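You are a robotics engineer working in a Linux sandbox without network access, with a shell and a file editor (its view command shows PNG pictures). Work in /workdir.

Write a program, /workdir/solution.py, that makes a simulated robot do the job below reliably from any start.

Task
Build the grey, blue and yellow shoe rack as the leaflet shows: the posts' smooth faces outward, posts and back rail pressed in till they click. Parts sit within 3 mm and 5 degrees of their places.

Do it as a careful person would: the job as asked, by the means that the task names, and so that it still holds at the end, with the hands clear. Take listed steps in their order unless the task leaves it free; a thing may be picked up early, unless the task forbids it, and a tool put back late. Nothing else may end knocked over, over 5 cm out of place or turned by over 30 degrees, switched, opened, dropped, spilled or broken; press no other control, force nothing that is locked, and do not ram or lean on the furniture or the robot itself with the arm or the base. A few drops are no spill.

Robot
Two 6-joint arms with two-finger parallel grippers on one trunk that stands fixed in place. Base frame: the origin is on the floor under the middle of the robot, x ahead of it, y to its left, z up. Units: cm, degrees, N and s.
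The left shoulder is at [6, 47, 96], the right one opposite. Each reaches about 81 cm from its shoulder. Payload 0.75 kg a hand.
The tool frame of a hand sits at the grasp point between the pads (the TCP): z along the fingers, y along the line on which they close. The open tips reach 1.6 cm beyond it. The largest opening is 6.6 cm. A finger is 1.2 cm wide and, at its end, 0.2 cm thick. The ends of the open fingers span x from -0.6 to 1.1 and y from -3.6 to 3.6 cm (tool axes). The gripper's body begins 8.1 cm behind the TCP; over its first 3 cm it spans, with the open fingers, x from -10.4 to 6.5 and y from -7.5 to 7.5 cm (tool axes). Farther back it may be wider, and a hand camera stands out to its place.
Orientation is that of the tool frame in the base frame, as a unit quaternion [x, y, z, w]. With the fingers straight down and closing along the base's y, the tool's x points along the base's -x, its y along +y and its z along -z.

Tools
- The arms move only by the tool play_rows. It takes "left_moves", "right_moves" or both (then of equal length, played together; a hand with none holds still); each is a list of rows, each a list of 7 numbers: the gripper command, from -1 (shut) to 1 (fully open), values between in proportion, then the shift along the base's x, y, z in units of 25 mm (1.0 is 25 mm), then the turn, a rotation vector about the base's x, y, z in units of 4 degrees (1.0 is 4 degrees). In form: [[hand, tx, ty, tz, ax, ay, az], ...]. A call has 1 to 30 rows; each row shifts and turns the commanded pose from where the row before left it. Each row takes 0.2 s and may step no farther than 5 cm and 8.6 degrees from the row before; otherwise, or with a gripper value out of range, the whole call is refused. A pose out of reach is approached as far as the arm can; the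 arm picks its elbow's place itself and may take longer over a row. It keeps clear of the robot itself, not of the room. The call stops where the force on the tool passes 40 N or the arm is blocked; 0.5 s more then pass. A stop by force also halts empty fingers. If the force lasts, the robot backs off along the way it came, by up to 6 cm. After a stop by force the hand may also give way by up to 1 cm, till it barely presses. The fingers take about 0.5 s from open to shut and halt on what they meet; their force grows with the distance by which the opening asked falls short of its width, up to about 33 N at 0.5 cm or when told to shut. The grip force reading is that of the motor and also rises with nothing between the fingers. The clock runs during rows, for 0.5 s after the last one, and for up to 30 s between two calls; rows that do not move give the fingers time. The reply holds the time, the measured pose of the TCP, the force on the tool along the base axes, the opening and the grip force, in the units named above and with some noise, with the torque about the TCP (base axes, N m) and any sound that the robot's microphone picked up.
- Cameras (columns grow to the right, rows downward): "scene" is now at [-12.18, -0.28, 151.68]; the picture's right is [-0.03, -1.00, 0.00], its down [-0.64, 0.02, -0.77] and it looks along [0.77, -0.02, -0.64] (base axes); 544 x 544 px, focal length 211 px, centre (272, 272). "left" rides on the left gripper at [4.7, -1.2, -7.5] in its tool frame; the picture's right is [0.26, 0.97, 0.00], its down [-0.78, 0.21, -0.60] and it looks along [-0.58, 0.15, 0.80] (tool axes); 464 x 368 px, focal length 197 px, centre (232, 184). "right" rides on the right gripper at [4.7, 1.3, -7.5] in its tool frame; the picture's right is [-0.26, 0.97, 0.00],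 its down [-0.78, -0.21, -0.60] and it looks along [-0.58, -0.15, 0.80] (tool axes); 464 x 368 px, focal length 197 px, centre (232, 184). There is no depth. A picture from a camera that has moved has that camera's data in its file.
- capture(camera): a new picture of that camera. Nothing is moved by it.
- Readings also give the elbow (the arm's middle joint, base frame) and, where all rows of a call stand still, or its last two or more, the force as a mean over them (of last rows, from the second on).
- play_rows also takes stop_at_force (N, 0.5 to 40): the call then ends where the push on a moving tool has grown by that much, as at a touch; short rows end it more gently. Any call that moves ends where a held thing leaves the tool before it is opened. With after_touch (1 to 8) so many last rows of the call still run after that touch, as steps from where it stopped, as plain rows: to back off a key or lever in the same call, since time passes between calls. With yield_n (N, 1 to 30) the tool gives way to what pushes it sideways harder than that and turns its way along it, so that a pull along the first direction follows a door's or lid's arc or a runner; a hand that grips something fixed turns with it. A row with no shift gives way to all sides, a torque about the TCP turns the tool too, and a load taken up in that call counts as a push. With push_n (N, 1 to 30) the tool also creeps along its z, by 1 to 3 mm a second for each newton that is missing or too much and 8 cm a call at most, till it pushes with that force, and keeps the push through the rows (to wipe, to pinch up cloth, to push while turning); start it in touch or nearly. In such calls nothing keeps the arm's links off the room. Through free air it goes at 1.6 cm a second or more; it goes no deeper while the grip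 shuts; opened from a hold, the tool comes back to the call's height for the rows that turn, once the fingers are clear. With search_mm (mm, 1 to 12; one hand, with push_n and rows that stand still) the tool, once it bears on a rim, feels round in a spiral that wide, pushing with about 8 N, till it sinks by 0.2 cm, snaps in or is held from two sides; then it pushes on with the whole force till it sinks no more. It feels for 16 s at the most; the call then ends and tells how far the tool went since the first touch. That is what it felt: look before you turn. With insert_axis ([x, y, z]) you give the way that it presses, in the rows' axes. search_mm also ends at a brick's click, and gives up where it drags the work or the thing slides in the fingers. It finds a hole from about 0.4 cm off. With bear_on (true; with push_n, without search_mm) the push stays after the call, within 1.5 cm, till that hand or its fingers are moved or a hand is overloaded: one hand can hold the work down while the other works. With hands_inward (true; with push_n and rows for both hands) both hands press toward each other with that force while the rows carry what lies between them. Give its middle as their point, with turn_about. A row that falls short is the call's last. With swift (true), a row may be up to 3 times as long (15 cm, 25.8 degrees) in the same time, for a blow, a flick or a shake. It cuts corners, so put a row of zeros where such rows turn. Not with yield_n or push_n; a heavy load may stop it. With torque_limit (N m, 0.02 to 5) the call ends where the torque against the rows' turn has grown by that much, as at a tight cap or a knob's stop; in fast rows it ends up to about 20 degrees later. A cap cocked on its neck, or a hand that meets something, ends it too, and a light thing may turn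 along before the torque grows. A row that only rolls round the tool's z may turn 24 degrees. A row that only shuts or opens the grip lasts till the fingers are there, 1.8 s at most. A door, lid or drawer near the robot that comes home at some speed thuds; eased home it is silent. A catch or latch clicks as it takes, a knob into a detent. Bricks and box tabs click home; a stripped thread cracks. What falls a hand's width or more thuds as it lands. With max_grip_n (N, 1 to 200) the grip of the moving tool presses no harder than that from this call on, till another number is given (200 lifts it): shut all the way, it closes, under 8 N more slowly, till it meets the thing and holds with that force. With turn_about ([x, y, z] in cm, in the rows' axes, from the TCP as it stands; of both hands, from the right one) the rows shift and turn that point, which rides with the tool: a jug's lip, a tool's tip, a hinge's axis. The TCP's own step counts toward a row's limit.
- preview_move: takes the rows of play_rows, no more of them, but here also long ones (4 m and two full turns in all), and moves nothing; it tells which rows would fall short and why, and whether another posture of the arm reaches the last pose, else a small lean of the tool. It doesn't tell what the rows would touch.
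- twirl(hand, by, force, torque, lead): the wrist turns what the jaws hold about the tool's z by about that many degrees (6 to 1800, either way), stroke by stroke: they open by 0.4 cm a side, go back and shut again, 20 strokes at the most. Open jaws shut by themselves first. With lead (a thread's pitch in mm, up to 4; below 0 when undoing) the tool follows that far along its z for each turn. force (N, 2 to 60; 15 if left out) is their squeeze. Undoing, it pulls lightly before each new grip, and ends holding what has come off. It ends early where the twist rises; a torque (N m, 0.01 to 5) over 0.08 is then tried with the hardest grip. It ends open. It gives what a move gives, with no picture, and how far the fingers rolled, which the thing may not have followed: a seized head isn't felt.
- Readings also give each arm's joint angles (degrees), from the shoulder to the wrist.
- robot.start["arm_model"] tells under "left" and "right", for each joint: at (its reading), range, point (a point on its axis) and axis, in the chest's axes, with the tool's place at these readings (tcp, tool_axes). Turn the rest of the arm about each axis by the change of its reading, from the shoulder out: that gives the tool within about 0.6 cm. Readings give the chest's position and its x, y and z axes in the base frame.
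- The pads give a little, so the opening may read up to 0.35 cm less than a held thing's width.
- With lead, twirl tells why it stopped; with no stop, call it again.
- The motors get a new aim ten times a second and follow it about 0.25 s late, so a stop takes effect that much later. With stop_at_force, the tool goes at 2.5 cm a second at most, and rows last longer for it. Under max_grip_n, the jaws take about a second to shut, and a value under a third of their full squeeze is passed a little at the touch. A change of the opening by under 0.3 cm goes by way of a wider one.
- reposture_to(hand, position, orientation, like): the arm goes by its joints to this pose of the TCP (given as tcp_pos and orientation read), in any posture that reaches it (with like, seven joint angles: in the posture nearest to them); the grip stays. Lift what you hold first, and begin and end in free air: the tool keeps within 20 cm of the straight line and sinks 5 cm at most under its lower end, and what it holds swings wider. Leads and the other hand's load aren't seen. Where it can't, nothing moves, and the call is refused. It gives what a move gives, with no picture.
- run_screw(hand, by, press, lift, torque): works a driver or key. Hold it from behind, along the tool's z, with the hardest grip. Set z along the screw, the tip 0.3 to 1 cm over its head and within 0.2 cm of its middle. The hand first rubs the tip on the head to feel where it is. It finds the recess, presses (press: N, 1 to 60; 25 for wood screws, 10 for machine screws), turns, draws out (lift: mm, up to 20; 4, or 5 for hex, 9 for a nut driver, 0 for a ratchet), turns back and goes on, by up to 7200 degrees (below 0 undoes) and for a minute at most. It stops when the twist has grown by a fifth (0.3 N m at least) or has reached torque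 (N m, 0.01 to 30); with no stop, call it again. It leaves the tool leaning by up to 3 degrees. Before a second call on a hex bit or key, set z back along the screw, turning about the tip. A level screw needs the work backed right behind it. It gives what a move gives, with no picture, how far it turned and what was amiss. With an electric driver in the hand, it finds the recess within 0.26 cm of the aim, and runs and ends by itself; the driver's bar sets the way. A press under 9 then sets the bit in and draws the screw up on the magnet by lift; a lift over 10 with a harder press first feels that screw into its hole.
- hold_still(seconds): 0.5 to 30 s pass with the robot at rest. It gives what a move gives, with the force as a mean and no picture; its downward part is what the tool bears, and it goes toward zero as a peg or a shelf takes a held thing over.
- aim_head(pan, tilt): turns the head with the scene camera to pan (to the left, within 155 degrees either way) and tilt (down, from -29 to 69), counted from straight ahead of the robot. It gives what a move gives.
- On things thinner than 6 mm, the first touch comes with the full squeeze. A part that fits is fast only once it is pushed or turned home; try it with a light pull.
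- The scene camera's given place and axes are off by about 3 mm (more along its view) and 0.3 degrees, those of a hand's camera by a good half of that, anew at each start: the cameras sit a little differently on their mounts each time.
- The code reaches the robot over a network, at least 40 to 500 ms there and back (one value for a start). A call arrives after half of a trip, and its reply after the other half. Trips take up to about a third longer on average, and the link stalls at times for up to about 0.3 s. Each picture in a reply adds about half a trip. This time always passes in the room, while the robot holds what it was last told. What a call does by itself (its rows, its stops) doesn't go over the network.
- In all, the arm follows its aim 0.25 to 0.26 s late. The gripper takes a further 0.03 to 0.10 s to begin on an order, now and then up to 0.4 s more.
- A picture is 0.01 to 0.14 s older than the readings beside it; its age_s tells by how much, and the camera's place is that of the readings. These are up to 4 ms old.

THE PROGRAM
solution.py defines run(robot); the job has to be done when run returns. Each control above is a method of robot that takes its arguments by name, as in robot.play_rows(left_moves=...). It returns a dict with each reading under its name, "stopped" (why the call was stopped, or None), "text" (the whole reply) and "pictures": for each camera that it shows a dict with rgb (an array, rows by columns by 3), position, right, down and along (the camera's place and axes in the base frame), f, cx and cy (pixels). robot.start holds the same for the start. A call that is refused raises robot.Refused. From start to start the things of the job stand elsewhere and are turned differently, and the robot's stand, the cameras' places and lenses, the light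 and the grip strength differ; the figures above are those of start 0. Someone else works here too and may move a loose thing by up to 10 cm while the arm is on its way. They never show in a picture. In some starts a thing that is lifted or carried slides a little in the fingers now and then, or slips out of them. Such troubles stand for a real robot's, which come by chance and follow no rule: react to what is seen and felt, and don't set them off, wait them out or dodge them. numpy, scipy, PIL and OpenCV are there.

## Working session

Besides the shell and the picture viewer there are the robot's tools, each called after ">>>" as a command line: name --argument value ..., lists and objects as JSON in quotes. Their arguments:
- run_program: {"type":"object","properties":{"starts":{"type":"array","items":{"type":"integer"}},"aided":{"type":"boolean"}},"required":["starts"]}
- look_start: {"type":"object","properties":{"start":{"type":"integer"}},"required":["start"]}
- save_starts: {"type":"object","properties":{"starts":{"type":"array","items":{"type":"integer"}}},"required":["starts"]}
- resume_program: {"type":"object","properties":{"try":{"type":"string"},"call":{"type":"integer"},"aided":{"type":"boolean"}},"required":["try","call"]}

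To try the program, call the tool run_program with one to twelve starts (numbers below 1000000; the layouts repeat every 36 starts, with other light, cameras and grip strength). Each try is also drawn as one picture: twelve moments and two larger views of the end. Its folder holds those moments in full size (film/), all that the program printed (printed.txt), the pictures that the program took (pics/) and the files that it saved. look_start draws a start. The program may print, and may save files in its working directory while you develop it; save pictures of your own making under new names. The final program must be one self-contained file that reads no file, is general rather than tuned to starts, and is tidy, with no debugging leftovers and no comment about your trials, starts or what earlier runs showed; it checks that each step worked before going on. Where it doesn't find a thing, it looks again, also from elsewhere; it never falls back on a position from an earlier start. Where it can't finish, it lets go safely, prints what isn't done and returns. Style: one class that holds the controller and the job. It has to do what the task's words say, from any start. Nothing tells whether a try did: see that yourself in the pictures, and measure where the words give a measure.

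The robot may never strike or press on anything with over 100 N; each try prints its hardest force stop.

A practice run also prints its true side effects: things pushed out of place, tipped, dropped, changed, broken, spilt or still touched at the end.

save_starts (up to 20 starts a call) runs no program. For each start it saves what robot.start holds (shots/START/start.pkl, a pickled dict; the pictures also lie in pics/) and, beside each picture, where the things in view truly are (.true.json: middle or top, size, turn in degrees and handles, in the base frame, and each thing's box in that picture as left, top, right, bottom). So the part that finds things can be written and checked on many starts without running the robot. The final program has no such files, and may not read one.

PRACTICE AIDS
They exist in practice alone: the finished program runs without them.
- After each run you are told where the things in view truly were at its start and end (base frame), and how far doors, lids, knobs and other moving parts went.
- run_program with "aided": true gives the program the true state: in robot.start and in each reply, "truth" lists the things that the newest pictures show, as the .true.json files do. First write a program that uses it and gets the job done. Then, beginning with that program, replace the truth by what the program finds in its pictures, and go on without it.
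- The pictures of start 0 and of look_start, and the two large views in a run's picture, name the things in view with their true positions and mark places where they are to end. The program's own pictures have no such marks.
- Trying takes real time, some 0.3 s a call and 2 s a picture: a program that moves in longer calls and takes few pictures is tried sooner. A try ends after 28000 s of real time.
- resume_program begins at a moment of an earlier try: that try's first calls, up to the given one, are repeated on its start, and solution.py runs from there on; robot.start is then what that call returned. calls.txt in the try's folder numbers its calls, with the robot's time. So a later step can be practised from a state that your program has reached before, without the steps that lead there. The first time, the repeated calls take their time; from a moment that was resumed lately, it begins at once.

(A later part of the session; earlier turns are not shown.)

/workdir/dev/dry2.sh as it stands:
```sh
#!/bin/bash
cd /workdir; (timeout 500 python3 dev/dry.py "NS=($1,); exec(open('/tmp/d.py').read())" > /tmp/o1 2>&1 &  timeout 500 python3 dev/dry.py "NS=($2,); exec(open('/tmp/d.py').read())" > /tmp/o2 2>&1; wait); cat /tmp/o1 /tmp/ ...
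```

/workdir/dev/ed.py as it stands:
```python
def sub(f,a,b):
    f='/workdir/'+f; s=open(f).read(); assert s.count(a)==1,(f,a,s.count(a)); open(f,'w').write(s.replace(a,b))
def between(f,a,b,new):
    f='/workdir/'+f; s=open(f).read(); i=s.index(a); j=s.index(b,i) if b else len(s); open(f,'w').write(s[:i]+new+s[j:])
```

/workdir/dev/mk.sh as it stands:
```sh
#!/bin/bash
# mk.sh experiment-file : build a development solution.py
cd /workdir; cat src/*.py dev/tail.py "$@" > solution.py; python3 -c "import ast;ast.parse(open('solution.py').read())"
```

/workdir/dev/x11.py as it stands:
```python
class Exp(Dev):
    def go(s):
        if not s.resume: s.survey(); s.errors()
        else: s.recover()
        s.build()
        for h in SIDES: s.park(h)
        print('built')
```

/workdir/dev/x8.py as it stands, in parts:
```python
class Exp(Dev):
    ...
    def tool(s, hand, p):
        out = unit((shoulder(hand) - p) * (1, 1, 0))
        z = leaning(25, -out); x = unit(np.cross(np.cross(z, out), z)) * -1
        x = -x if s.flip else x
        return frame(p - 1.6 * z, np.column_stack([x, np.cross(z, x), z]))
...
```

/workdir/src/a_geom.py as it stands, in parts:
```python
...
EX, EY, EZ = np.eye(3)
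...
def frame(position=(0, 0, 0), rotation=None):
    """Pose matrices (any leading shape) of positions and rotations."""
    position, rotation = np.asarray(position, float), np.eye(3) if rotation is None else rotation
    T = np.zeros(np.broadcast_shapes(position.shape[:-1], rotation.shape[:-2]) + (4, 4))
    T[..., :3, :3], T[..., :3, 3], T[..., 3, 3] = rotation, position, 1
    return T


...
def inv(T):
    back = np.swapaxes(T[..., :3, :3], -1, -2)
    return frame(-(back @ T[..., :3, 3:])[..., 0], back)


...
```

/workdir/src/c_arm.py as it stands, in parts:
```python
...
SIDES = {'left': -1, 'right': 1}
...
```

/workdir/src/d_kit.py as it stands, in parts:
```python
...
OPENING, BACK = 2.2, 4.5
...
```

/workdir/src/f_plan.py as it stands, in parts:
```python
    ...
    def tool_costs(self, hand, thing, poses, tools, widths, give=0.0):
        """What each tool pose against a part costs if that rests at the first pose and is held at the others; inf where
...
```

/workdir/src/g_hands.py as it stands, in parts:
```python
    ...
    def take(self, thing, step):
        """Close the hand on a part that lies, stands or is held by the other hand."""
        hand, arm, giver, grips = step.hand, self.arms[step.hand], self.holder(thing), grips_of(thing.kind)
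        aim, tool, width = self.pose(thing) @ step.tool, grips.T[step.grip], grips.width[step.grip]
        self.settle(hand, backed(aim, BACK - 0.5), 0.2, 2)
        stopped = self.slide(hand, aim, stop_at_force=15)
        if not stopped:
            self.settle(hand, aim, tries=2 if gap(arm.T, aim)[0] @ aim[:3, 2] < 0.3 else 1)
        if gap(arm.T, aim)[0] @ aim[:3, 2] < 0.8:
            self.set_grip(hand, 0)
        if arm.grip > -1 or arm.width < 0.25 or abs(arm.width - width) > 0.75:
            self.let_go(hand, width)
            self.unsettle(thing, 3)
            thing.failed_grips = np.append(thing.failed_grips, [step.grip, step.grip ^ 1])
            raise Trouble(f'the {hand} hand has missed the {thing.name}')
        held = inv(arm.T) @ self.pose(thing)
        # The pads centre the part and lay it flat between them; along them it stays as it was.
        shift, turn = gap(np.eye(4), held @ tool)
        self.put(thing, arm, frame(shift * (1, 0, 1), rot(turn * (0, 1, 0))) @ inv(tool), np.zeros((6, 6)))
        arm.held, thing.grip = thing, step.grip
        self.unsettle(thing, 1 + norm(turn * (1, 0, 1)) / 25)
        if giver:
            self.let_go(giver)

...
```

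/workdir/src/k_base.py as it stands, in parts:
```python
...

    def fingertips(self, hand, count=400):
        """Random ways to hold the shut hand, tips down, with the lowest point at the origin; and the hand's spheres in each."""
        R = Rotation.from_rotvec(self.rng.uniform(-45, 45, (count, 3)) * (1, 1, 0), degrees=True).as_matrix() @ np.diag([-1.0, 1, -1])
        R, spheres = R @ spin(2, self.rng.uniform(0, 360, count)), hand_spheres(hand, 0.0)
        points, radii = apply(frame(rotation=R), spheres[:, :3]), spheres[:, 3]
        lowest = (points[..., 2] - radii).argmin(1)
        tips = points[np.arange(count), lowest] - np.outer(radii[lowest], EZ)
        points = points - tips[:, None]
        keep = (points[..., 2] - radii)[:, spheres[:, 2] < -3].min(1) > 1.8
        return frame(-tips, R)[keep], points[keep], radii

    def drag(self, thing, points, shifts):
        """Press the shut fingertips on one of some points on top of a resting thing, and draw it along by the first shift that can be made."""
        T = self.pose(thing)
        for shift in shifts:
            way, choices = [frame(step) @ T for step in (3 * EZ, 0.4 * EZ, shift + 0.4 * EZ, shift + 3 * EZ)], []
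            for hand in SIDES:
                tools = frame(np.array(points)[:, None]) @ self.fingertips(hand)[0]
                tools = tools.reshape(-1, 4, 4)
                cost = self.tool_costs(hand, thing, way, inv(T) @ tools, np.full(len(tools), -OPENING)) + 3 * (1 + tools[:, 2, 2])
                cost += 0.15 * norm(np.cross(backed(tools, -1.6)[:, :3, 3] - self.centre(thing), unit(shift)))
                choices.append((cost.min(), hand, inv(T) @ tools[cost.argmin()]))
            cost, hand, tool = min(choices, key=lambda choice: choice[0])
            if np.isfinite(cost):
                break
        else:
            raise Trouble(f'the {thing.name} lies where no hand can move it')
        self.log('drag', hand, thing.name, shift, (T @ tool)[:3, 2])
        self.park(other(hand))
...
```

```bash
cd /workdir && cat src/i_survey.py src/j_find.py; cat dev/nt.sh dev/dv.py; cat dev/plan.py | head -50
```

```text
    # ------------------------------------------------------------ the first look round

    def fit(self, views, thing, T, cov):
        """Fit a thing to several pictures at once, near a pose. Gives the pose, and how well it explains them."""
        pivot = apply(T, thing.middle)
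        sights = [Rec(view=view, body=thing, T=T, expected=T, pivot=pivot) for view in views]
        levers = [lever(frame(view.T[:3, 3]), np.zeros(3), pivot) for view in views]
        own = [H @ view.doubt @ H.T + spread(0.08, 0.15) for H, view in zip(levers, views)]
        cov = np.kron(np.ones((len(views), len(views))), cov) + block_diag(*own)
        search(sights, cov, self.rng)
        refine(sights, cov)
        counts = np.array([s.count for s in sights])
        total = max(counts.sum(), 20)
        return Rec(T=sights[counts.argmax()].T, support=counts @ [s.support for s in sights] / total, sights=sights,
                   painted=sum(s.painted for s in sights) / total, holes=sum(s.holes for s in sights))

    def anchor(self, view):
        """Tie the newest picture to the board, so that it can be used later on."""
        self.cast_screens(view)
        view.on_board, view.doubt = inv(self.board.T) @ view.T, self.doubt(view.eye, self.board, view.T[:3, 3])
        return view

    def renew(self, views):
        """Bring earlier pictures in line with what is known now."""
        for view in views:
            view.T = self.board.T @ view.on_board
            view.screens.update(self.solids(SIDES))

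    def learn_grey(self, view, T):
        """Take the camera's idea of grey from the top of the grey shelf at pose T."""
        points = apply(T, [(x, y, 0) for x in range(-7, 8) for y in range(-7, 8)])
        points = points[in_sight(view, points, ['grey shelf'])]
        if len(points) > 40:
            view.eye.grey = np.median(lookup(view.rgb, pixels(view, apply(inv(view.T), points))), 0).astype(np.float32)
            view.eye.taught = True
            paint(view, view.eye.grey)

    def find_board(self, view):
        """The board is found by the two shelves that stand at its ends."""
        blue, yellow = (biggest_patch(view, colour, TABLE + 14, (20, -80), (85, 80)) for colour in ('blue', 'yellow'))
        yaw = np.degrees(np.arctan2(yellow[0] - blue[0], blue[1] - yellow[1]))
        middle = upright(*(blue + yellow)[:2] / 2, TABLE + 0.9, yaw) @ frame((4, 0, 0))
        self.put(self.board, None, middle, spread((2.5, 2.5, 0.05), (0.05, 0.05, 3)))
        standing = [self.board, self.things['blue shelf'], self.things['yellow shelf']]
        if min(s.support for s in self.sight(view, standing)) < 0.55:
            raise Trouble('the board is not to be seen')
        for thing in standing:
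            thing.known = True

    def find_base(self, view):
        """Find the grey shelf on the board in a picture of the head."""
        centre = self.board.T[:2, 3]
        middle = biggest_patch(view, 'grey', self.board.T[2, 3] + THICK, centre - (19, 22), centre + (19, 22))
        self.learn_grey(self.anchor(view), frame(middle))
        cov = spread((1.5, 1.5, 0.03), (0.03, 0.03, 7))
        best = max((self.fit([view], self.base, upright(*middle, yaw), cov) for yaw in range(0, 180, 15)), key=lambda fit: fit.support)
        if best.support < 0.55:
            raise Trouble('the grey shelf is not to be seen')
        self.rest(self.base, best.T, spread((0.4, 0.4, 0.05), (0.05, 0.05, 1.5)))
        self.orient_base([view])

    def orient_base(self, views):
        """Tell the grey shelf's back from its other sides by the holes."""
        self.renew(views)
        T, cov = self.pose(self.base), spread((0.3, 0.3, 0.05), (0.05, 0.05, 1))
        fits = [self.fit(views, self.base, T @ upright(0, 0, 0, yaw), cov) for yaw in (0, 90, 180, 270)]
        self.log('orient', *['%.2f/%.2f' % (fit.support, fit.holes[0] / max(fit.holes[1], 1)) for fit in fits])
        best = max(fits, key=lambda fit: fit.support + fit.holes[0] / max(fit.holes[1], 1))
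        if best is not fits[0]:
            self.rest(self.base, best.T, cov)

    def view_of(self, hand, spot, near=26.0, steep=0.8):
        """A hand's picture of the table round a spot, from a new side, with the camera's pose fixed by known things."""
        points = spot + np.array([(x, y, 0) for x in (-10, 0, 10) for y in (-10, 0, 10)]) * (near / 26) ** 2
        before = unit(spot - self.pose(self.eyes[hand])[:3, 3])
        self.travel(hand, self.viewpoint(hand, points, ['grey shelf', 'board'], near, 0.7 * before, steep=steep))
        view = self.snap(hand)
        if not view.eye.taught:
            self.learn_grey(view, self.pose(self.base))
        self.sight(view, self.landmarks(view, []) + [self.board])
        return self.anchor(view)

    def overview(self):
        """Move the arms out of the head's view and find the board and the grey shelf."""
        for hand, arm in self.arms.items():
            self.slide(hand, moved(arm.T, max(111 - arm.T[2, 3], 1) * EZ), 3)
        for hand in SIDES:
            self.park(hand)
        for pan, tilt in ((0, 50), (12, 42), (-12, 58)):
            self.take_in(self.robot.aim_head(pan=pan, tilt=tilt))
            try:
                view = self.snap('scene')
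                self.find_board(view)
                self.find_base(view)
                return view
            except Trouble as trouble:
                last = trouble
        raise last

    def survey(self):
        """Find every part: in its holder, or wherever it lies."""
        views = [self.overview()]
        self.unseen = TABLE + 17
        spots = {'left': ((-4, 4), (-4, 22), (-4, -10)), 'right': ((-4, -4), (-6, -26), (-6, -26), (18, -25), (0, -54))}
        for hand in SIDES:
            views += [self.view_of(hand, apply(self.board.T, (x, y, 2))) for x, y in spots[hand]]
            self.park(hand)
        self.orient_base(views)
        missing = lambda: [thing for thing in self.things.values() if not thing.known]
        for thing in missing() + missing():
            if not thing.known:
                self.renew(views)
                T = self.pose(thing)
                fit = self.fit(self.clearest(views, thing, T, 4), thing, T, spread(0.15, 1))
                thing.known = fit.support > 0.55
                self.log('holder', thing.name, '%.2f' % fit.support)
        for thing in sorted(missing(), key=lambda thing: thing.colour == 'grey'):
            self.find(thing, views)
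        self.unseen = TABLE
        return views

    # ------------------------------------------------------------ finding loose parts

    def top_shelf(self):
        shelves = [thing for thing in self.things.values() if thing.kind == 'shelf' and (thing.fitted or thing is self.base)]
        return max(shelves, key=lambda shelf: self.pose(shelf)[2, 3])

    def evidence(self, view, colour):
        """Per pixel, how much speaks for (to 1) or against (to -1) an unknown part of that colour."""
        kit = np.maximum.reduce([view.colours[name] for name in ('grey', 'blue', 'yellow')])
        value = 1.3 * view.colours[colour] + 0.7 * kit - 1
        (alike, unlike), shelf = np.zeros((2, *value.shape), np.uint8), self.top_shelf()
        for thing in self.things.values():
            if thing.known:
                (alike if thing.colour == colour else unlike)[silhouette(view, thing.shape, self.pose(thing)) > 0] = 1
        value[cv2.dilate(alike, np.ones((5, 5))) > 0] = 0
        # Against its own colour, on the table or on a shelf, a part shows only by its shading.
        shade = cv2.GaussianBlur(view.image[..., 1], (0, 0), 1) + 0.02
        odd = lambda level: 1.6 * cv2.dilate(ramp(np.abs(shade / level - 1), 0.04, 0.09), np.ones((3, 3))) * view.colours[colour] - 0.6
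        if colour == 'grey':
            level = cv2.medianBlur((240 * cv2.dilate(shade, np.ones((9, 9)))).astype(np.uint8), 41) / np.float32(240)
            bare = (cv2.dilate(alike, np.ones((5, 5))) == 0) & (cv2.erode(unlike, np.ones((3, 3))) == 0)
            value[bare] = np.minimum(value, odd(np.maximum(level - 0.04, shade)))[bare]
            value = np.minimum(value, 1 - cv2.dilate(view.colours['blue'], np.ones((5, 5))))
        if colour == shelf.colour:
            top = silhouette(view, mesh([block(-11.6, 11.6, -11.8, 11.8, -0.1, 0)]), self.pose(shelf))
            for thing in self.things.values():
                if thing.known and thing.colour == colour and thing is not shelf:
                    top &= 1 - cv2.dilate(silhouette(view, thing.shape, self.pose(thing)), np.ones((5, 5)))
            top = cv2.erode(top, np.ones((3, 3))) * view.free > 0
            if top.any():
                value[top] = odd(np.median(shade[top]))[top]
        return cv2.dilate(value, np.ones((2, 2) if view.eye.parent is None else (3, 3))) * view.free

    def unexplained(self, views, thing, shunned):
        """Lines above the table along which something of a thing's colour lies that isn't known, the surest first."""
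        self.renew(views)
        height = max(17, int(self.pose(self.top_shelf())[2, 3] - TABLE) + 6)
        grid = np.mgrid[-27:42, -84:48, 0:height].transpose(1, 2, 3, 0)
        points, volume = apply(self.board.T, grid.reshape(-1, 3)), np.full(grid.shape[:3], -0.5)
        values = []
        for view in views:
            X = apply(inv(view.T), points)
            uv = pixels(view, X).reshape(len(grid), -1, 2)
            values.append((lookup(self.evidence(view, thing.colour), uv) * inside(view, uv, 1)).reshape(-1) * (X[:, 2] > 5))
        some = np.flatnonzero((sum(np.maximum(value, 0) for value in values) > 0.8) & (points[:, 0] > 22))
        if len(some):
            some = some[clearance(points[some, None], 0, joined([self.keep_out(), *shunned, *self.solids(SIDES).values()]), 1) > -0.4]
        some = some[np.argsort(-sum(value[some] for value in values))[:4000]]
        if not len(some):
            return []
        values = np.array([value[some] * in_sight(view, points[some]) for view, value in zip(views, values)])
        volume.flat[some] = np.maximum((values + np.minimum(values, 0)).sum(0) / (np.abs(values).sum(0) + 1), -0.5)
        volume, lines = gaussian_filter(volume, 0.5), []
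        for slopes in ((0, 12), (30, 50), (72, 85)):
            middle, way, score = best_line(volume, KINDS[thing.kind].length, slopes, self.rng)
            across = unit(np.cross(way, np.cross(EZ + 0.01 * EX, way)))
            lines.append((score, self.board.T @ frame(grid[0, 0, 0] + middle, np.column_stack([across, np.cross(way, across), way]))))
        lines.sort(key=lambda line: -line[0])
        self.log('lines', *['%.2f' % line[0] for line in lines])
        return [spine for score, spine in lines if score > max(0.25, 0.7 * lines[0][0])]

    def clearest(self, views, thing, T, count):
        """The views that show most of a thing at a pose."""
        points = apply(T, thing.shape.V[::7])
        merits = [in_sight(view, points, [thing.name]).mean() ** 2 / max(norm(view.T[:3, 3] - points.mean(0)), 22) for view in views]
        return [views[k] for k in np.argsort(merits)[::-1][:count]]

    def turned_fits(self, views, thing, spines):
        """Fits of a long part that lies along the z axis of a spine: either end first, and rolled every way. Best first."""
        back, fits = inv(KINDS[thing.kind].spine), []
        views = self.clearest(views, thing, spines[0] @ back, 4)
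        along = lambda T, cov: np.kron(np.eye(2), T[:3, :3]) @ cov @ np.kron(np.eye(2), T[:3, :3].T)
        for spine in spines:
            poses = [spine @ frame(rotation=rot((flip, 0, 0)) @ rot((0, 0, roll))) @ back for flip in (0, 180) for roll in range(0, 360, 45)]
            fits += [self.fit(views[:3], thing, T, along(spine, spread((1.0, 0.7, 1.0), (5, 6, 14)))) for T in poses]
        for count, size in ((8, 0.5), (6, 0.25)):
            fits = sorted(fits, key=lambda fit: -fit.support)[:count]
            fits = [self.fit(views, thing, fit.T, along(fit.T @ inv(back), spread(size, (7 * size, 7 * size, 20 * size)))) for fit in fits]
        for fit in fits:
            ribs, weight = sum(ribs_agree(s.view, thing, s.T) for s in fit.sights) if thing.kind != 'rail' else (0, 0)
            ribs /= max(weight, 0.3)
            fit.merit = fit.support + 0.12 * np.sign(ribs) * ramp(abs(ribs), 0.008, 0.025) - 0.5 * (1 - ramp(fit.painted, 0.1, 0.5))
        distinct = []
        for fit in sorted(fits, key=lambda fit: -fit.merit):
            if all(norm(gap(fit.T, better.T)[1]) > 25 for better in distinct):
                distinct.append(fit)
        return distinct

    def view_near(self, spot, near):
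        """A picture of a spot by an empty hand, the nearer one if it can."""
        for hand in sorted(SIDES, key=lambda hand: norm(shoulder(hand) - spot)):
            if not self.arms[hand].held:
                try:
                    if abs(spot[1] - self.arms[other(hand)].T[1, 3]) < 30:
                        self.park(other(hand))
                    return [self.view_of(hand, spot, near)]
                except Trouble:
                    continue
        return []

    def find(self, thing, views):
        """Find a loose post or rail by its colour, and fit it to close pictures. Adds the pictures to the views."""
        last, shunned, tried = self.centre(thing), [], []
        grid = [apply(self.board.T, (x, y, 2)) for x in (-12, 4, 20) for y in (-54, -34, -16, 4, 26)]
        spots = [last, last] + sorted(grid, key=lambda spot: norm(spot - last))
        while spots and len(tried) < 10:
            spines = self.unexplained(views, thing, shunned) if len(views) > 1 else []
            if not spines:
                self.log('nothing', thing.name)
                views += self.view_near(spots.pop(0), 26)
                continue
            spot = spines[0][:3, 3]
            before = sum(norm(spot - earlier) < 5 for earlier in tried)
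            tried.append(spot)
            views += self.view_near(spot, 20) + self.view_near(spot, 20)
            spines = [spine for spine in self.unexplained(views, thing, shunned) if norm(spine[:3, 3] - spot) < 9]
            if not spines:
                self.log('vanished', thing.name, spot)
                continue
            best, *rivals = self.turned_fits(views, thing, spines)
            self.log('found', thing.name, apply(inv(self.board.T), spot), *['%.2f/%.2f/%.1f' % (f.support, f.merit, f.painted) for f in [best, *rivals[:2]]])
            if min(best.support, best.merit) > 0.66 - 0.04 * before and all(best.merit - fit.merit > 0.07 - 0.035 * before for fit in rivals):
                self.rest(thing, best.T, spread(0.25, 2.5))
                return
            if before >= 2:
                shunned.append(boxes((-3, 3, -3, 3, -8, 8), spines[0]))
        raise Trouble(f'the {thing.name} is not to be found')
#!/bin/bash
# nt.sh run-prefix [grep -v pattern]
for r in /workdir/runs/$1*; do echo "== $(basename $r)"; grep -v -E "${2:-] look|None $}" $r/notes.txt | sed 's/{.*}//; s/  */ /g' | cut -c1-${W:-140}; done
"""dv.py run n1,n2,... cols [zoom cx cy]: montage of debug pictures"""
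import cv2,sys,numpy as np,glob
ims=[]
for a in sys.argv[2].split(','):
    run,a=a.split(':') if ':' in a else (sys.argv[1],a)
    raw=a.endswith('r'); a=a.rstrip('r')
    f=f'/workdir/runs/{run}/dbg/{int(a):03d}.png' if raw else f'/workdir/runs/{run}/dbg/{int(a):03d}.jpg'
    im=cv2.imread(f)
    if im is None: print('no',f); continue
    if im.shape[0]>400: im=cv2.resize(im[110:326,136:408],(464,368),interpolation=cv2.INTER_CUBIC)
    else: im=np.ascontiguousarray(im[::-1,::-1])
    if len(sys.argv)>4:
        z=float(sys.argv[4]); c=(float(sys.argv[5]),float(sys.argv[6])) if len(sys.argv)>5 else (232,240)
        im=cv2.resize(cv2.getRectSubPix(im,(int(464/z),int(368/z)),c),(464,368),interpolation=cv2.INTER_CUBIC)
    cv2.putText(im,a,(5,20),0,0.6,(0,255,0),2); ims.append(im)
cols=int(sys.argv[3])
while len(ims)%cols: ims.append(np.zeros_like(ims[0]))
cv2.imwrite('/tmp/m.png',np.vstack([np.hstack(ims[i:i+cols]) for i in range(0,len(ims),cols)]))
exec(open('/workdir/dev/off.py').read().split("if __name__=='__main__':\n    t_")[0])
def show(j,th,plan):
    g=grips_of(th.kind); return '%.1f '%plan.cost+' > '.join('%s(%.0f,%.0f,%.0f|%s w%.0f)'%(h[0],*g.T[i][:3,3],' '.join('%.1f'%v for v in g.T[i][:3,2]),g.width[i]) for h,i in [(x.hand,x.grip) for x in plan.steps])
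def state(run):
    j=Dev(Fake(0)); j.pics=False; j.load(pickle.load(open(f'/workdir/runs/{run}/views.pkl','rb'))['state']); j.log=lambda *a: 0; return j
def holders(bx,by):
    j=state('026_start5'); j.board.T=upright(bx,by,74.9)
    for n,T in HOLDERS.items(): j.things[n].T=T
    return j
def goals_for(th,T): return [T,T@leant(KINDS[th.kind].entries[0],.5)] if th.kind!='shelf' else [T,frame(3*EZ)@T]
def sim(j,tag,verbose=False,dx=-4,dy=3,yaw=90):
    W=j.board.T; j.base.T=upright(dx,np.clip(-W[1,3],-dy,dy),1.7,yaw); S=j.pose(j.base); out=[]
    def do(names,sites):
        names=list(names); sites=list(sites)
        while names:
            best=None
            for nm in names:
                for i,T in enumerate(sites):
                    try: p=j.plan_grips(j.things[nm],goals_for(j.things[nm],T))
                    except Trouble: continue
                    if best is None or p.cost<best[0].cost: best=p,nm,i
            if best is None:
                nm,i=names[0],0; th=j.things[nm]; pick=min(j.pick_costs(h,th,3)[0].min() for h in SIDES); put=min(j.tool_costs(h,th,goals_for(th,sites[0]),grips_of(th.kind).T,grips_of(th.kind).width).min() for h in SIDES)
                out.append(' -%s%s'%('p' if pick>99 else '-','g' if put>99 else '-')); verbose and print(' ',nm,'none')
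            else: p,nm,i=best; out.append('%4.1f'%p.cost); verbose and print(' ',nm,(inv(W)@sites[i])[:2,3].round(),show(j,j.things[nm],p))
            j.things[nm].T=inv(W)@sites.pop(i); names.remove(nm)
    for c,nx in (('grey','blue'),('blue','yellow')):
        do([f'{c} corner post {i}' for i in (1,2)],[S@corner_site(s) for s in (1,-1)])
        do([f'{c} side post {i}' for i in (1,2)],[S@side_site(s) for s in (1,-1)])
        S=S@frame((0,0,14.83)); do([nx+' shelf'],[S]); out.append('|')
    do(['yellow rail'],[S@frame((0,DEEP,0))])
    print(tag,W[:2,3].round(0),' '.join(out),flush=True)
if __name__=='__main__':
    t_=time.time(); exec(sys.argv[1]); print('%.1f s'%(time.time()-t_))
```

```bash
cd /workdir && cat > /tmp/e.py <<'E'
exec(open('/workdir/dev/ed.py').read())
sub('src/g_hands.py',"            thing.failed_grips = np.append(thing.failed_grips, [step.grip, step.grip ^ 1])\n",
"            alike = np.all(np.isclose(grips.T[:, :3, 2:], tool[:3, 2:]), (1, 2))\n            thing.failed_grips = np.append(thing.failed_grips, np.flatnonzero(alike))\n")
sub('src/k_base.py',"def fingertips(self, hand, count=400):","def fingertips(self, hand, count=400, lean=45):")
sub('src/k_base.py',"self.rng.uniform(-45, 45, (count, 3))","self.rng.uniform(-lean, lean, (count, 3))")
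sub('src/k_base.py',"""        for shift in shifts:
            way, choices = [frame(step) @ T for step in (3 * EZ, 0.4 * EZ, shift + 0.4 * EZ, shift + 3 * EZ)], []
            for hand in SIDES:
                tools = frame(np.array(points)[:, None]) @ self.fingertips(hand)[0]
                tools = tools.reshape(-1, 4, 4)
                cost = self.tool_costs(hand, thing, way, inv(T) @ tools, np.full(len(tools), -OPENING)) + 3 * (1 + tools[:, 2, 2])
""","""        for count, lean, give, shift in [(*effort, shift) for effort in ((400, 45, 0), (4000, 70, 0.5)) for shift in shifts]:
            way, choices = [frame(step) @ T for step in (3 * EZ, 0.4 * EZ, shift + 0.4 * EZ, shift + 3 * EZ)], []
            for hand in SIDES:
                tools = (frame(np.array(points)[:, None]) @ self.fingertips(hand, count, lean)[0]).reshape(-1, 4, 4)
                cost = self.tool_costs(hand, thing, way, inv(T) @ tools, np.full(len(tools), -OPENING), give) + 3 * (1 + tools[:, 2, 2])
""")
E
python3 /tmp/e.py; dev/mk.sh dev/x11.py; dev/dry2.sh 26,0 22,5
```

```text
26  shoves 32 takes 24 calls 380 17 s travel cpu sum 5 max 1 rows mean 29 max 76
0  shoves 23 takes 24 calls 379 11 s travel cpu sum 6 max 1 rows mean 27 max 81
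28.3 s
22  shoves 10 takes 21 calls 312 15 s travel cpu sum 5 max 1 rows mean 28 max 65
5  shoves 23 takes 19 calls 324 11 s travel cpu sum 6 max 1 rows mean 27 max 84
25.5 s
```

>>> run_program --starts '[3,33,17,20]' --aided true

```text
start 3: the program ran to its end; ended at 1067 s after 454 calls; force stops 1, the hardest at 40 N; side effects: gr post1 right is still touched; picture: runs/029_start3/film.png
truly, at the start (base frame, cm): grey rack shelf middle [45.0, -10.0, 75.7], turned 84.0 degrees; grey corner post middle [34.1, -32.2, 83.1], turned -89.0 degrees; grey corner post middle [34.3, -41.2, 83.1], turned -89.0 degrees; grey side post middle [34.1, 9.6, 83.1], turned -89.0 degrees; grey side post middle [33.9, 18.6, 83.1], turned -89.0 degrees; blue rack shelf middle [40.2, 28.9, 88.0], turned 1.0 degrees; blue corner post middle [45.1, -32.0, 83.1], turned -89.0 degrees; blue corner post middle [45.3, -41.0, 83.1], turned -89.0 degrees; blue side post middle [45.1, 9.9, 83.1], turned -89.0 degrees; blue side post middle [44.9, 18.9, 83.1], turned -89.0 degrees; yellow rack shelf middle [42.1, -52.1, 88.0], turned 1.0 degrees; yellow back rail middle [55.9, -37.8, 77.9], turned -89.0 degrees; rack parts board middle [45.1, -11.5, 76.9], turned -89.0 degrees; green football shirt middle [39.6, 44.7, 77.0], its own corners (two of the hem, then the upper outer ends) [[36.1, 45.8, 74.1], [37.1, 51.6, 74.2], [35.2, 47.9, 76.3], [43.1, 44.7, 74.1]], the middle of its top edge [43.0, 51.1, 74.2], 21% lying open
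truly, at the end (base frame, cm): grey rack shelf middle [46.1, -7.4, 75.7], turned 88.0 degrees; grey corner post middle [34.8, -17.2, 83.1], turned 178.0 degrees; grey corner post middle [35.7, 3.3, 83.1], turned 87.0 degrees; blue rack shelf middle [46.1, -7.4, 90.5], turned 87.0 degrees; blue corner post middle [34.9, -17.2, 97.9], turned 178.0 degrees; blue corner post middle [35.8, 3.3, 97.9], turned 87.0 degrees; blue side post middle [44.4, 0.4, 117.9], turned 113.0 degrees; blue side post middle [51.0, -19.8, 97.9], turned -93.0 degrees; yellow rack shelf middle [42.1, -52.1, 88.0], turned 1.0 degrees; rack parts board middle [45.2, -11.5, 76.9], turned -89.0 degrees
<run_path>.Trouble: the left hand has missed the blue side post 1
cpu 34 s, 454 calls, time 1067

start 33: the program ran to its end; ended at 1057 s after 408 calls; force stops 0; side effects: gr post0 right is still touched; picture: runs/029_start33/film.png
truly, at the start (base frame, cm): grey rack shelf middle [48.5, 9.1, 75.7], turned -91.0 degrees; grey corner post middle [36.1, -11.1, 83.1], turned -91.0 degrees; grey corner post middle [35.9, -20.1, 83.1], turned -91.0 degrees; grey side post middle [37.8, 30.7, 83.1], turned -91.0 degrees; grey side post middle [38.0, 39.7, 83.1], turned -91.0 degrees; blue rack shelf middle [44.7, 49.7, 88.0], turned -1.0 degrees; blue corner post middle [47.1, -11.3, 83.1], turned -91.0 degrees; blue corner post middle [46.9, -20.3, 83.1], turned -91.0 degrees; blue side post middle [48.8, 30.5, 83.1], turned -91.0 degrees; blue side post middle [49.0, 39.5, 83.1], turned -91.0 degrees; yellow rack shelf middle [43.3, -31.3, 88.0], turned -1.0 degrees; yellow back rail middle [64.2, -22.5, 77.9], turned 99.0 degrees; rack parts board middle [48.0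, 9.1, 76.9], turned -91.0 degrees; green football shirt middle [39.6, 64.7, 77.0], its own corners (two of the hem, then the upper outer ends) [[36.1, 65.8, 74.1], [37.1, 71.6, 74.2], [35.2, 67.9, 76.3], [43.1, 64.7, 74.1]], the middle of its top edge [43.0, 71.0, 74.2], 21% lying open; shoe rack leaflet middle [79.2, 35.5, 87.3], turned -88.0 degrees
truly, at the end (base frame, cm): grey rack shelf middle [44.0, 7.7, 75.7], turned 93.0 degrees; grey corner post middle [33.8, -3.2, 83.1], turned -176.0 degrees; grey corner post middle [32.6, 17.3, 83.1], turned 94.0 degrees; grey side post middle [47.5, 1.9, 98.7], turned -155.0 degrees; grey side post middle [48.6, 20.1, 83.1], turned 93.0 degrees; blue rack shelf middle [44.3, 49.7, 88.0], turned -1.0 degrees; blue corner post middle [46.9, -11.3, 83.1], turned -91.0 degrees; blue corner post middle [46.8, -20.3, 83.1], turned -91.0 degrees; blue side post middle [48.5, 30.5, 83.1], turned -91.0 degrees; blue side post middle [48.6, 39.5, 83.1], turned -91.0 degrees; yellow rack shelf middle [43.2, -31.3, 88.0], turned -1.0 degrees; yellow back rail middle [64.1, -22.4, 77.9], turned 100.0 degrees; rack parts board middle [47.8, 9.1, 76.9], turned -91.0 degrees
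<run_path>.Trouble: the left hand has missed the grey side post 1
cpu 38 s, 408 calls, time 1057

start 17: the program ran to its end; ended at 1718 s after 768 calls; force stops 0; side effects: none; picture: runs/029_start17/film.png
truly, at the start (base frame, cm): grey rack shelf middle [40.2, 14.0, 75.7], turned -176.0 degrees; grey corner post middle [32.7, -11.4, 83.1], turned -90.0 degrees; grey corner post middle [32.7, -20.4, 83.1], turned -90.0 degrees; grey side post middle [33.7, 30.4, 83.1], turned -90.0 degrees; grey side post middle [33.7, 39.4, 83.1], turned -90.0 degrees; blue rack shelf middle [40.2, 49.5, 88.0], turned 0.0 degrees; blue corner post middle [43.7, -11.4, 83.1], turned -90.0 degrees; blue corner post middle [43.7, -20.4, 83.1], turned -90.0 degrees; blue side post middle [44.7, 30.4, 83.1], turned -90.0 degrees; blue side post middle [44.7, 39.4, 83.1], turned -90.0 degrees; yellow rack shelf middle [40.2, -31.5, 88.0], turned 0.0 degrees; yellow back rail middle [54.4, -17.5, 77.9], turned -90.0 degrees; rack parts board middle [44.2, 9.0, 76.9], turned -90.0 degrees; green football shirt middle [39.6, 64.7, 77.0], its own corners (two of the hem, then the upper outer ends) [[36.1, 65.8, 74.1], [37.1, 71.6, 74.2], [35.2, 67.9, 76.3], [43.1, 64.7, 74.1]], the middle of its top edge [43.0, 71.0, 74.2], 21% lying open; green football shirt middle [59.4, 69.3, 77.0], its own corners (two of the hem, then the upper outer ends) [[62.9, 68.2, 74.1], [61.9, 62.4, 74.2], [63.8, 66.1, 76.3], [55.9, 69.3, 74.1]], the middle of its top edge [56.0, 63.0, 74.2], 21% lying open
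truly, at the end (base frame, cm): grey rack shelf middle [37.5, 12.2, 75.7], turned 106.0 degrees; grey corner post middle [30.1, -0.7, 83.1], turned -164.0 degrees; grey corner post middle [24.3, 19.1, 83.1], turned 107.0 degrees; grey side post middle [46.1, 2.1, 83.1], turned -75.0 degrees; blue rack shelf middle [37.5, 12.2, 90.5], turned 106.0 degrees; blue corner post middle [30.0, -0.7, 97.9], turned -162.0 degrees; blue corner post middle [24.2, 19.0, 97.9], turned 104.0 degrees; yellow rack shelf middle [37.6, 12.2, 105.3], turned 106.0 degrees; yellow back rail middle [26.8, 9.1, 107.7], turned 106.0 degrees
built
cpu 72 s, 768 calls, time 1718

start 20: the program ran to its end; ended at 664 s after 291 calls; force stops 0; side effects: gr post0 left is still touched; picture: runs/029_start20/film.png
truly, at the start (base frame, cm): grey rack shelf middle [41.3, -8.3, 75.7], turned 91.0 degrees; grey corner post middle [35.1, -29.3, 83.1], turned -92.0 degrees; grey corner post middle [34.8, -38.3, 83.1], turned -92.0 degrees; grey side post middle [37.6, 12.4, 83.1], turned -92.0 degrees; grey side post middle [37.9, 21.4, 83.1], turned -92.0 degrees; blue rack shelf middle [44.7, 31.3, 88.0], turned -2.0 degrees; blue corner post middle [43.0, -23.6, 76.8], turned -90.0 degrees; blue corner post middle [46.5, -39.0, 78.5], turned 12.0 degrees; blue side post middle [48.6, 12.1, 83.1], turned -92.0 degrees; blue side post middle [48.9, 21.1, 83.1], turned -92.0 degrees; yellow rack shelf middle [42.0, -49.6, 88.0], turned -2.0 degrees; yellow back rail middle [63.8, -40.2, 76.7], turned 92.0 degrees; rack parts board middle [47.3, -9.3, 76.9], turned -92.0 degrees
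truly, at the end (base frame, cm): grey rack shelf middle [44.3, -5.8, 75.7], turned 94.0 degrees; grey corner post middle [34.2, -16.7, 83.1], turned -176.0 degrees; grey corner post middle [32.8, 3.8, 83.1], turned 95.0 degrees; grey side post middle [48.9, 6.7, 83.1], turned 95.0 degrees; grey side post middle [47.6, -8.1, 89.3], turned -74.0 degrees; blue rack shelf middle [44.7, 31.3, 88.0], turned -2.0 degrees; blue corner post middle [44.1, -77.0, 75.9], turned -176.0 degrees; blue corner post middle [46.5, -39.0, 78.5], turned 12.0 degrees; blue side post middle [48.6, 12.1, 83.1], turned -92.0 degrees; blue side post middle [48.9, 21.1, 83.1], turned -92.0 degrees; yellow rack shelf middle [42.0, -49.6, 88.0], turned -2.0 degrees; yellow back rail middle [63.8, -40.2, 76.7], turned 92.0 degrees; rack parts board middle [47.3, -9.3, 76.9], turned -92.0 degrees; shoe rack leaflet middle [80.3, 16.5, 87.3], turned -99.0 degrees
<run_path>.Trouble: the right hand has missed the grey side post 2
cpu 38 s, 291 calls, time 664
```

View /workdir/runs/029_start17/film.png

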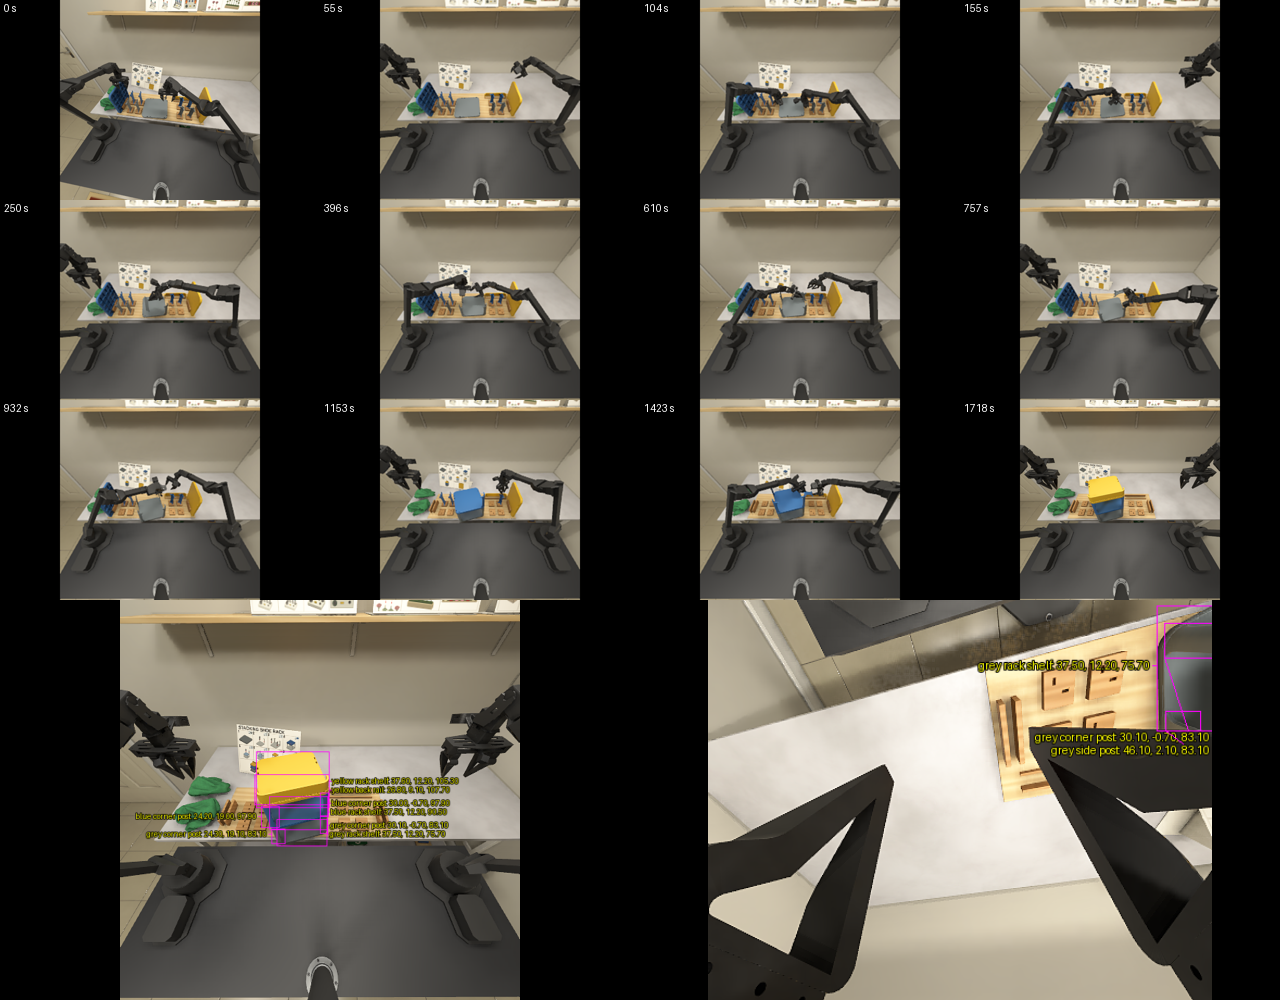

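```bash
cd /workdir; W=170 dev/nt.sh 029_start3 | grep -v -E "stroke|upright|holder" | sed -n '1,/start33/p' | tail -70
```

```text
[429] play left stops so far: 1, the hardest at 40 N
[430] play left stops so far: 1, the hardest at 40 N
[430] width 6.4
[430] TROUBLE the left hand has missed the blue side post 1
[430] MARK recover
[431] play left stops so far: 1, the hardest at 40 N
[431] MARK mount blue side post 1
[432] play right stops so far: 1, the hardest at 40 N
[433] play left stops so far: 1, the hardest at 40 N
[434] play left stops so far: 1, the hardest at 40 N
[435] take left blue side post 1 [-0.4 0. 6.8] [-1. -0. -0.3] 3.2 at [ 43. 3. 115.] [ 0.1 -1. 0. ]
[436] play left stops so far: 1, the hardest at 40 N
[437] play left stops so far: 1, the hardest at 40 N
[438] play left stops so far: 1, the hardest at 40 N
[439] play left stops so far: 1, the hardest at 40 N
[440] play left stops so far: 1, the hardest at 40 N
[441] play left stops so far: 1, the hardest at 40 N
[442] play left stops so far: 1, the hardest at 40 N
[442] width 6.35
[442] TROUBLE the left hand has missed the blue side post 1
[442] MARK recover
[443] play left stops so far: 1, the hardest at 40 N
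[443] MARK mount blue side post 1
[444] play right stops so far: 1, the hardest at 40 N
[445] play left stops so far: 1, the hardest at 40 N
[446] play left stops so far: 1, the hardest at 40 N
[447] take left blue side post 1 [-0.4 0. 6.8] [-1. -0. -0.3] 3.2 at [ 45. 1. 118.] [ 0.2 -1. 0. ]
[448] play left stops so far: 1, the hardest at 40 N
[449] play left stops so far: 1, the hardest at 40 N
[450] play left stops so far: 1, the hardest at 40 N
[451] play left stops so far: 1, the hardest at 40 N
[452] play left stops so far: 1, the hardest at 40 N
[453] play left stops so far: 1, the hardest at 40 N
[454] play left stops so far: 1, the hardest at 40 N
[454] width 6.38
[454] TROUBLE the left hand has missed the blue side post 1
[454] ite(-1)], below), lambda: all(post.fitted for post in posts))
 ~~~~~~~~~~^^^^^^^^^^^^^^^^^^^^^^^^^^^^^^^^^^^
 File "solution.py", line 2281, in mount
 def mount(s, parts, *a): s.mark('mount', parts[0].name); s.dump(True); super().mount(parts, *a)
 ~~~~~~~~~~~~~^^^^^^^^^^^
 File "solution.py", line 1636, in mount
 hand = self.fetch(part, goals)
 File "solution.py", line 1535, in fetch
 self.take(thing, step)
 ~~~~~~~~~^^^^^^^^^^^^^
 File "solution.py", line 2279, in take
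 try: super().take(thing, step)
 ~~~~~~~~~~~~^^^^^^^^^^^^^
 File "solution.py", line 1493, in take
 raise Trouble(f'the ')
<run_path>.Trouble: the left hand has missed the blue side post 1

The above exception was the direct cause of the following exception:

Traceback (most recent call last):
 File "solution.py", line 2319, in run
 job.go()
 ~~~~~~^^
 File "solution.py", line 2327, in go
 s.build()
 ~~~~~~~^^
 File "solution.py", line 2182, in build
 self.persist(lambda: self.mount(posts, [site(1), site(-1)], below), lambda: all(post.fitted for post in posts))
 ~~~~~~~~~~~~^^^^^^^^^^^^^^^^^^^^^^^^^^^^^^^^^^^^^^^^^^^^^^^^^^^^^^^^^^^^^^^^^^^^^^^^^^^^^^^^^^^^^^^^^^^^^^^^^^^
 File "solution.py", line 2173, in persist
 raise Trouble(str(trouble)) from trouble
<run_path>.Trouble: the left hand has missed the blue side post 1

== 029_start33
```

```bash
cd /workdir && for r in runs/029_*; do echo $r $(ls -l --time-style=+%T $r/dbg | awk 'NR==2{a=$6} END{print a,$6}') $(ls -l --time-style=+%T $r/printed.txt | awk '{print $6}'); done; sed -i 's/None \$}/None $|stops so far: [0-9]*, the hardest at [0-9]* N$}/' dev/nt.sh; cat dev/nt.sh; W=150 dev/nt.sh 029_start3/ | grep -v -E "stroke|upright|holder" | head -120
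```

```text
runs/029_start17 01:06:02 01:28:39 01:28:43
runs/029_start20 01:06:03 01:13:59 01:14:08
runs/029_start3 01:06:02 01:19:29 01:19:36
runs/029_start33 01:06:04 01:18:19 01:18:28
#!/bin/bash
# nt.sh run-prefix [grep -v pattern]
for r in /workdir/runs/$1*; do echo "== $(basename $r)"; grep -v -E "${2:-] look|None $|stops so far: [0-9]*, the hardest at [0-9]* N$}" $r/notes.txt | sed 's/{.*}//; s/  */ /g' | cut -c1-${W:-140}; done
== calls.txt
== dbg
== film
== film.png
== log.pkl
== notes.txt
== pics
== printed.txt
== solution.pygrep: /workdir/runs/029_start3/calls.txt/notes.txt: Not a directory
grep: /workdir/runs/029_start3/dbg/notes.txt: No such file or directory
grep: /workdir/runs/029_start3/film/notes.txt: No such file or directory
grep: /workdir/runs/029_start3/film.png/notes.txt: Not a directory
grep: /workdir/runs/029_start3/log.pkl/notes.txt: Not a directory
grep: /workdir/runs/029_start3/notes.txt/notes.txt: Not a directory
grep: /workdir/runs/029_start3/pics/notes.txt: No such file or directory
grep: /workdir/runs/029_start3/printed.txt/notes.txt: Not a directory
grep: /workdir/runs/029_start3/solution.py/notes.txt: Not a directory
```

```bash
cd /workdir && cat > dev/nt.sh <<'E'
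#!/bin/bash
# nt.sh run [from [to]] : notes without the routine lines; X= extra pattern to drop, ALL=1 keeps looks
for r in /workdir/runs/$1; do echo "== $(basename $r)"; sed -E 's/\{.*\}//; s/(force )?stops so far: [0-9]*, the hardest at [0-9]* N//; s/  */ /g' $r/notes.txt | awk -F'[][]' -v a=${2:-0} -v b=${3:-99999} '/^\[/{on=($2>=a&&$2<=b)} /^\[/&&on' | grep -v -E "play (left|right)?( right)? *\|? *$|${X:-zzz}" | ([ -n "$ALL" ] && cat || grep -v -E "\] (look|holder|lines|orient| stroke|stroke|upright|play)") | cut -c1-${W:-130}; done
E
dev/nt.sh 029_start3 0 400
```

```text
== 029_start3
[26] MARK base
[26] drag right grey shelf [-3.98 1.34 0. ] [ 0.01 -0.06 -1. ]
[34] dragged [-2.28 0.81 -0.01] [-0.02 -0.02 0.61]
[34] MARK mount grey corner post 1
[37] take right grey corner post 1 [-0.4 0. 12.5] [ 0. 0. -1.] 0.8 at [ 35. -33. 89.] [ 0. 0. -1.]
[41] width 0.58
[43] MARK press grey corner post 1
[55] landed 0 [-0.07 -0.07 0. ]
[60] MARK mount grey corner post 1
[65] take right grey corner post 2 [-0.4 0. 12.5] [-0. -0.2 -1. ] 0.8 at [ 36. -42. 89.] [-0.1 -0.1 -1. ]
[69] width 0.56
[71] MARK press grey corner post 2
[80] landed 0 [ 0.03 -0.15 0. ]
[88] MARK mount grey side post 1
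[92] take right grey side post 1 [-0.4 -1.6 12.2] [ 0. 0.6 -0.8] 0.8 at [33. 10. 89.] [ 0.6 0.1 -0.8]
[96] width 0.86
[98] MARK press grey side post 1
[107] landed 0 [-0.1 0.17 0. ]
[112] MARK mount grey side post 1
[116] take left grey side post 2 [-0.4 0. 11.8] [-0. -0.5 -0.9] 0.8 at [34. 19. 88.] [-0.5 -0. -0.9]
[120] width 0.64
[122] MARK press grey side post 2
[134] landed 0 [-0.22 -0.15 -0. ]
[141] MARK lay blue shelf
[147] take left blue shelf [ 1.5 -11.4 -0.8] [0. 1. 0.] 1.7 at [42. 29. 99.] [ 0. 0. -1.]
[153] width 1.7
[161] take right blue shelf [-10.9 5. -0.8] [ 0.9 -0.4 0. ] 1.7 at [ 37. -4. 106.] [ 0.8 0.7 -0. ]
[169] width 1.66
[187] spiral [0.95 2.56 0.21 1.92] [-0.06 0.54]
[199] spiral [1.93 2.05 1.9 2.02] [-0.95 1.2 ]
[210] spiral [ 0.03 0.26 -0.06 0.18] [0.02 0.09]
[213] released [ 0.08 0.12 -0.01 0.03] [0.02 0.09]
[213] MARK mount blue corner post 1
[218] take right blue corner post 1 [-0.4 0. 12.5] [-0. -0.2 -1. ] 0.8 at [ 46. -33. 89.] [-0.1 -0.1 -1. ]
[222] width 0.77
[224] MARK press blue corner post 1
[234] landed 0 [ 0. 0. -0.]
[239] MARK mount blue corner post 1
[244] take right blue corner post 2 [-0.8 0. 8.8] [ 0.9 0. -0.5] 3.6 at [ 46. -42. 85.] [ 0.6 -0.6 -0.5]
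[249] width 3.65
[251] MARK press blue corner post 2
[262] landed 0 [ 0.02 -0.05 0. ]
[268] MARK mount blue side post 1
[272] take left blue side post 2 [-0.4 0. 8. ] [ 0. 0.8 -0.6] 0.8 at [45. 19. 84.] [ 0.8 0. -0.6]
[277] width 0.66
[283] take right blue side post 2 [-0.4 0. 4. ] [-0.9 0. 0.3] 3.2 at [48. 2. 98.] [ 0.3 0.7 -0.7]
[291] width 6.17
[291] TROUBLE the right hand has missed the blue side post 2
[291] MARK recover
[292] MARK mount blue side post 1
[296] take right blue side post 2 [-0.4 0. 4. ] [-0.9 0. 0.3] 3.2 at [ 45. -2. 110.] [ 0.1 0.9 -0.5]
[303] width 6.16
[303] TROUBLE the right hand has missed the blue side post 2
[303] MARK recover
[304] MARK mount blue side post 1
[308] take right blue side post 2 [-0.4 0. 4. ] [-0.9 0. 0.3] 3.2 at [ 44. -5. 104.] [-0. 0.7 -0.7]
[315] width 6.18
[315] TROUBLE the right hand has missed the blue side post 2
[315] MARK recover
[316] MARK mount blue side post 1
[320] take right blue side post 2 [-0.4 0. 4. ] [-0.9 0. 0.3] 3.2 at [ 44. -3. 106.] [ 0.1 0.8 -0.6]
[327] width 3.95
[327] MARK press blue side post 2
[338] landed 0 [-0.02 0.07 0. ]
[345] MARK mount blue side post 1
[351] take left blue side post 1 [-0.4 0. 11.8] [-0. -0. -1.] 0.8 at [45. 10. 88.] [-0. -0. -1.]
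[357] width 0.66
[364] take right blue side post 1 [-0.4 0. 2.8] [ 0. -0.8 0.6] 0.8 at [ 43. 0. 100.] [-0. 0.9 -0.5]
[369] width 0.63
[375] take left blue side post 1 [-0.4 0. 6.8] [-1. -0. -0.3] 3.2 at [ 42. 0. 117.] [ 0.3 -1. 0.1]
[382] width 6.25
[382] TROUBLE the left hand has missed the blue side post 1
[382] MARK recover
[383] MARK mount blue side post 1
[387] take left blue side post 1 [-0.4 0. 6.8] [-1. -0. -0.3] 3.2 at [ 44. -2. 114.] [ 0. -1. -0.2]
[394] width 6.26
[394] TROUBLE the left hand has missed the blue side post 1
[394] MARK recover
[395] MARK mount blue side post 1
[399] take left blue side post 1 [-0.4 0. 6.8] [-1. -0. -0.3] 3.2 at [ 47. 1. 102.] [-0.2 -0.8 -0.5]
```

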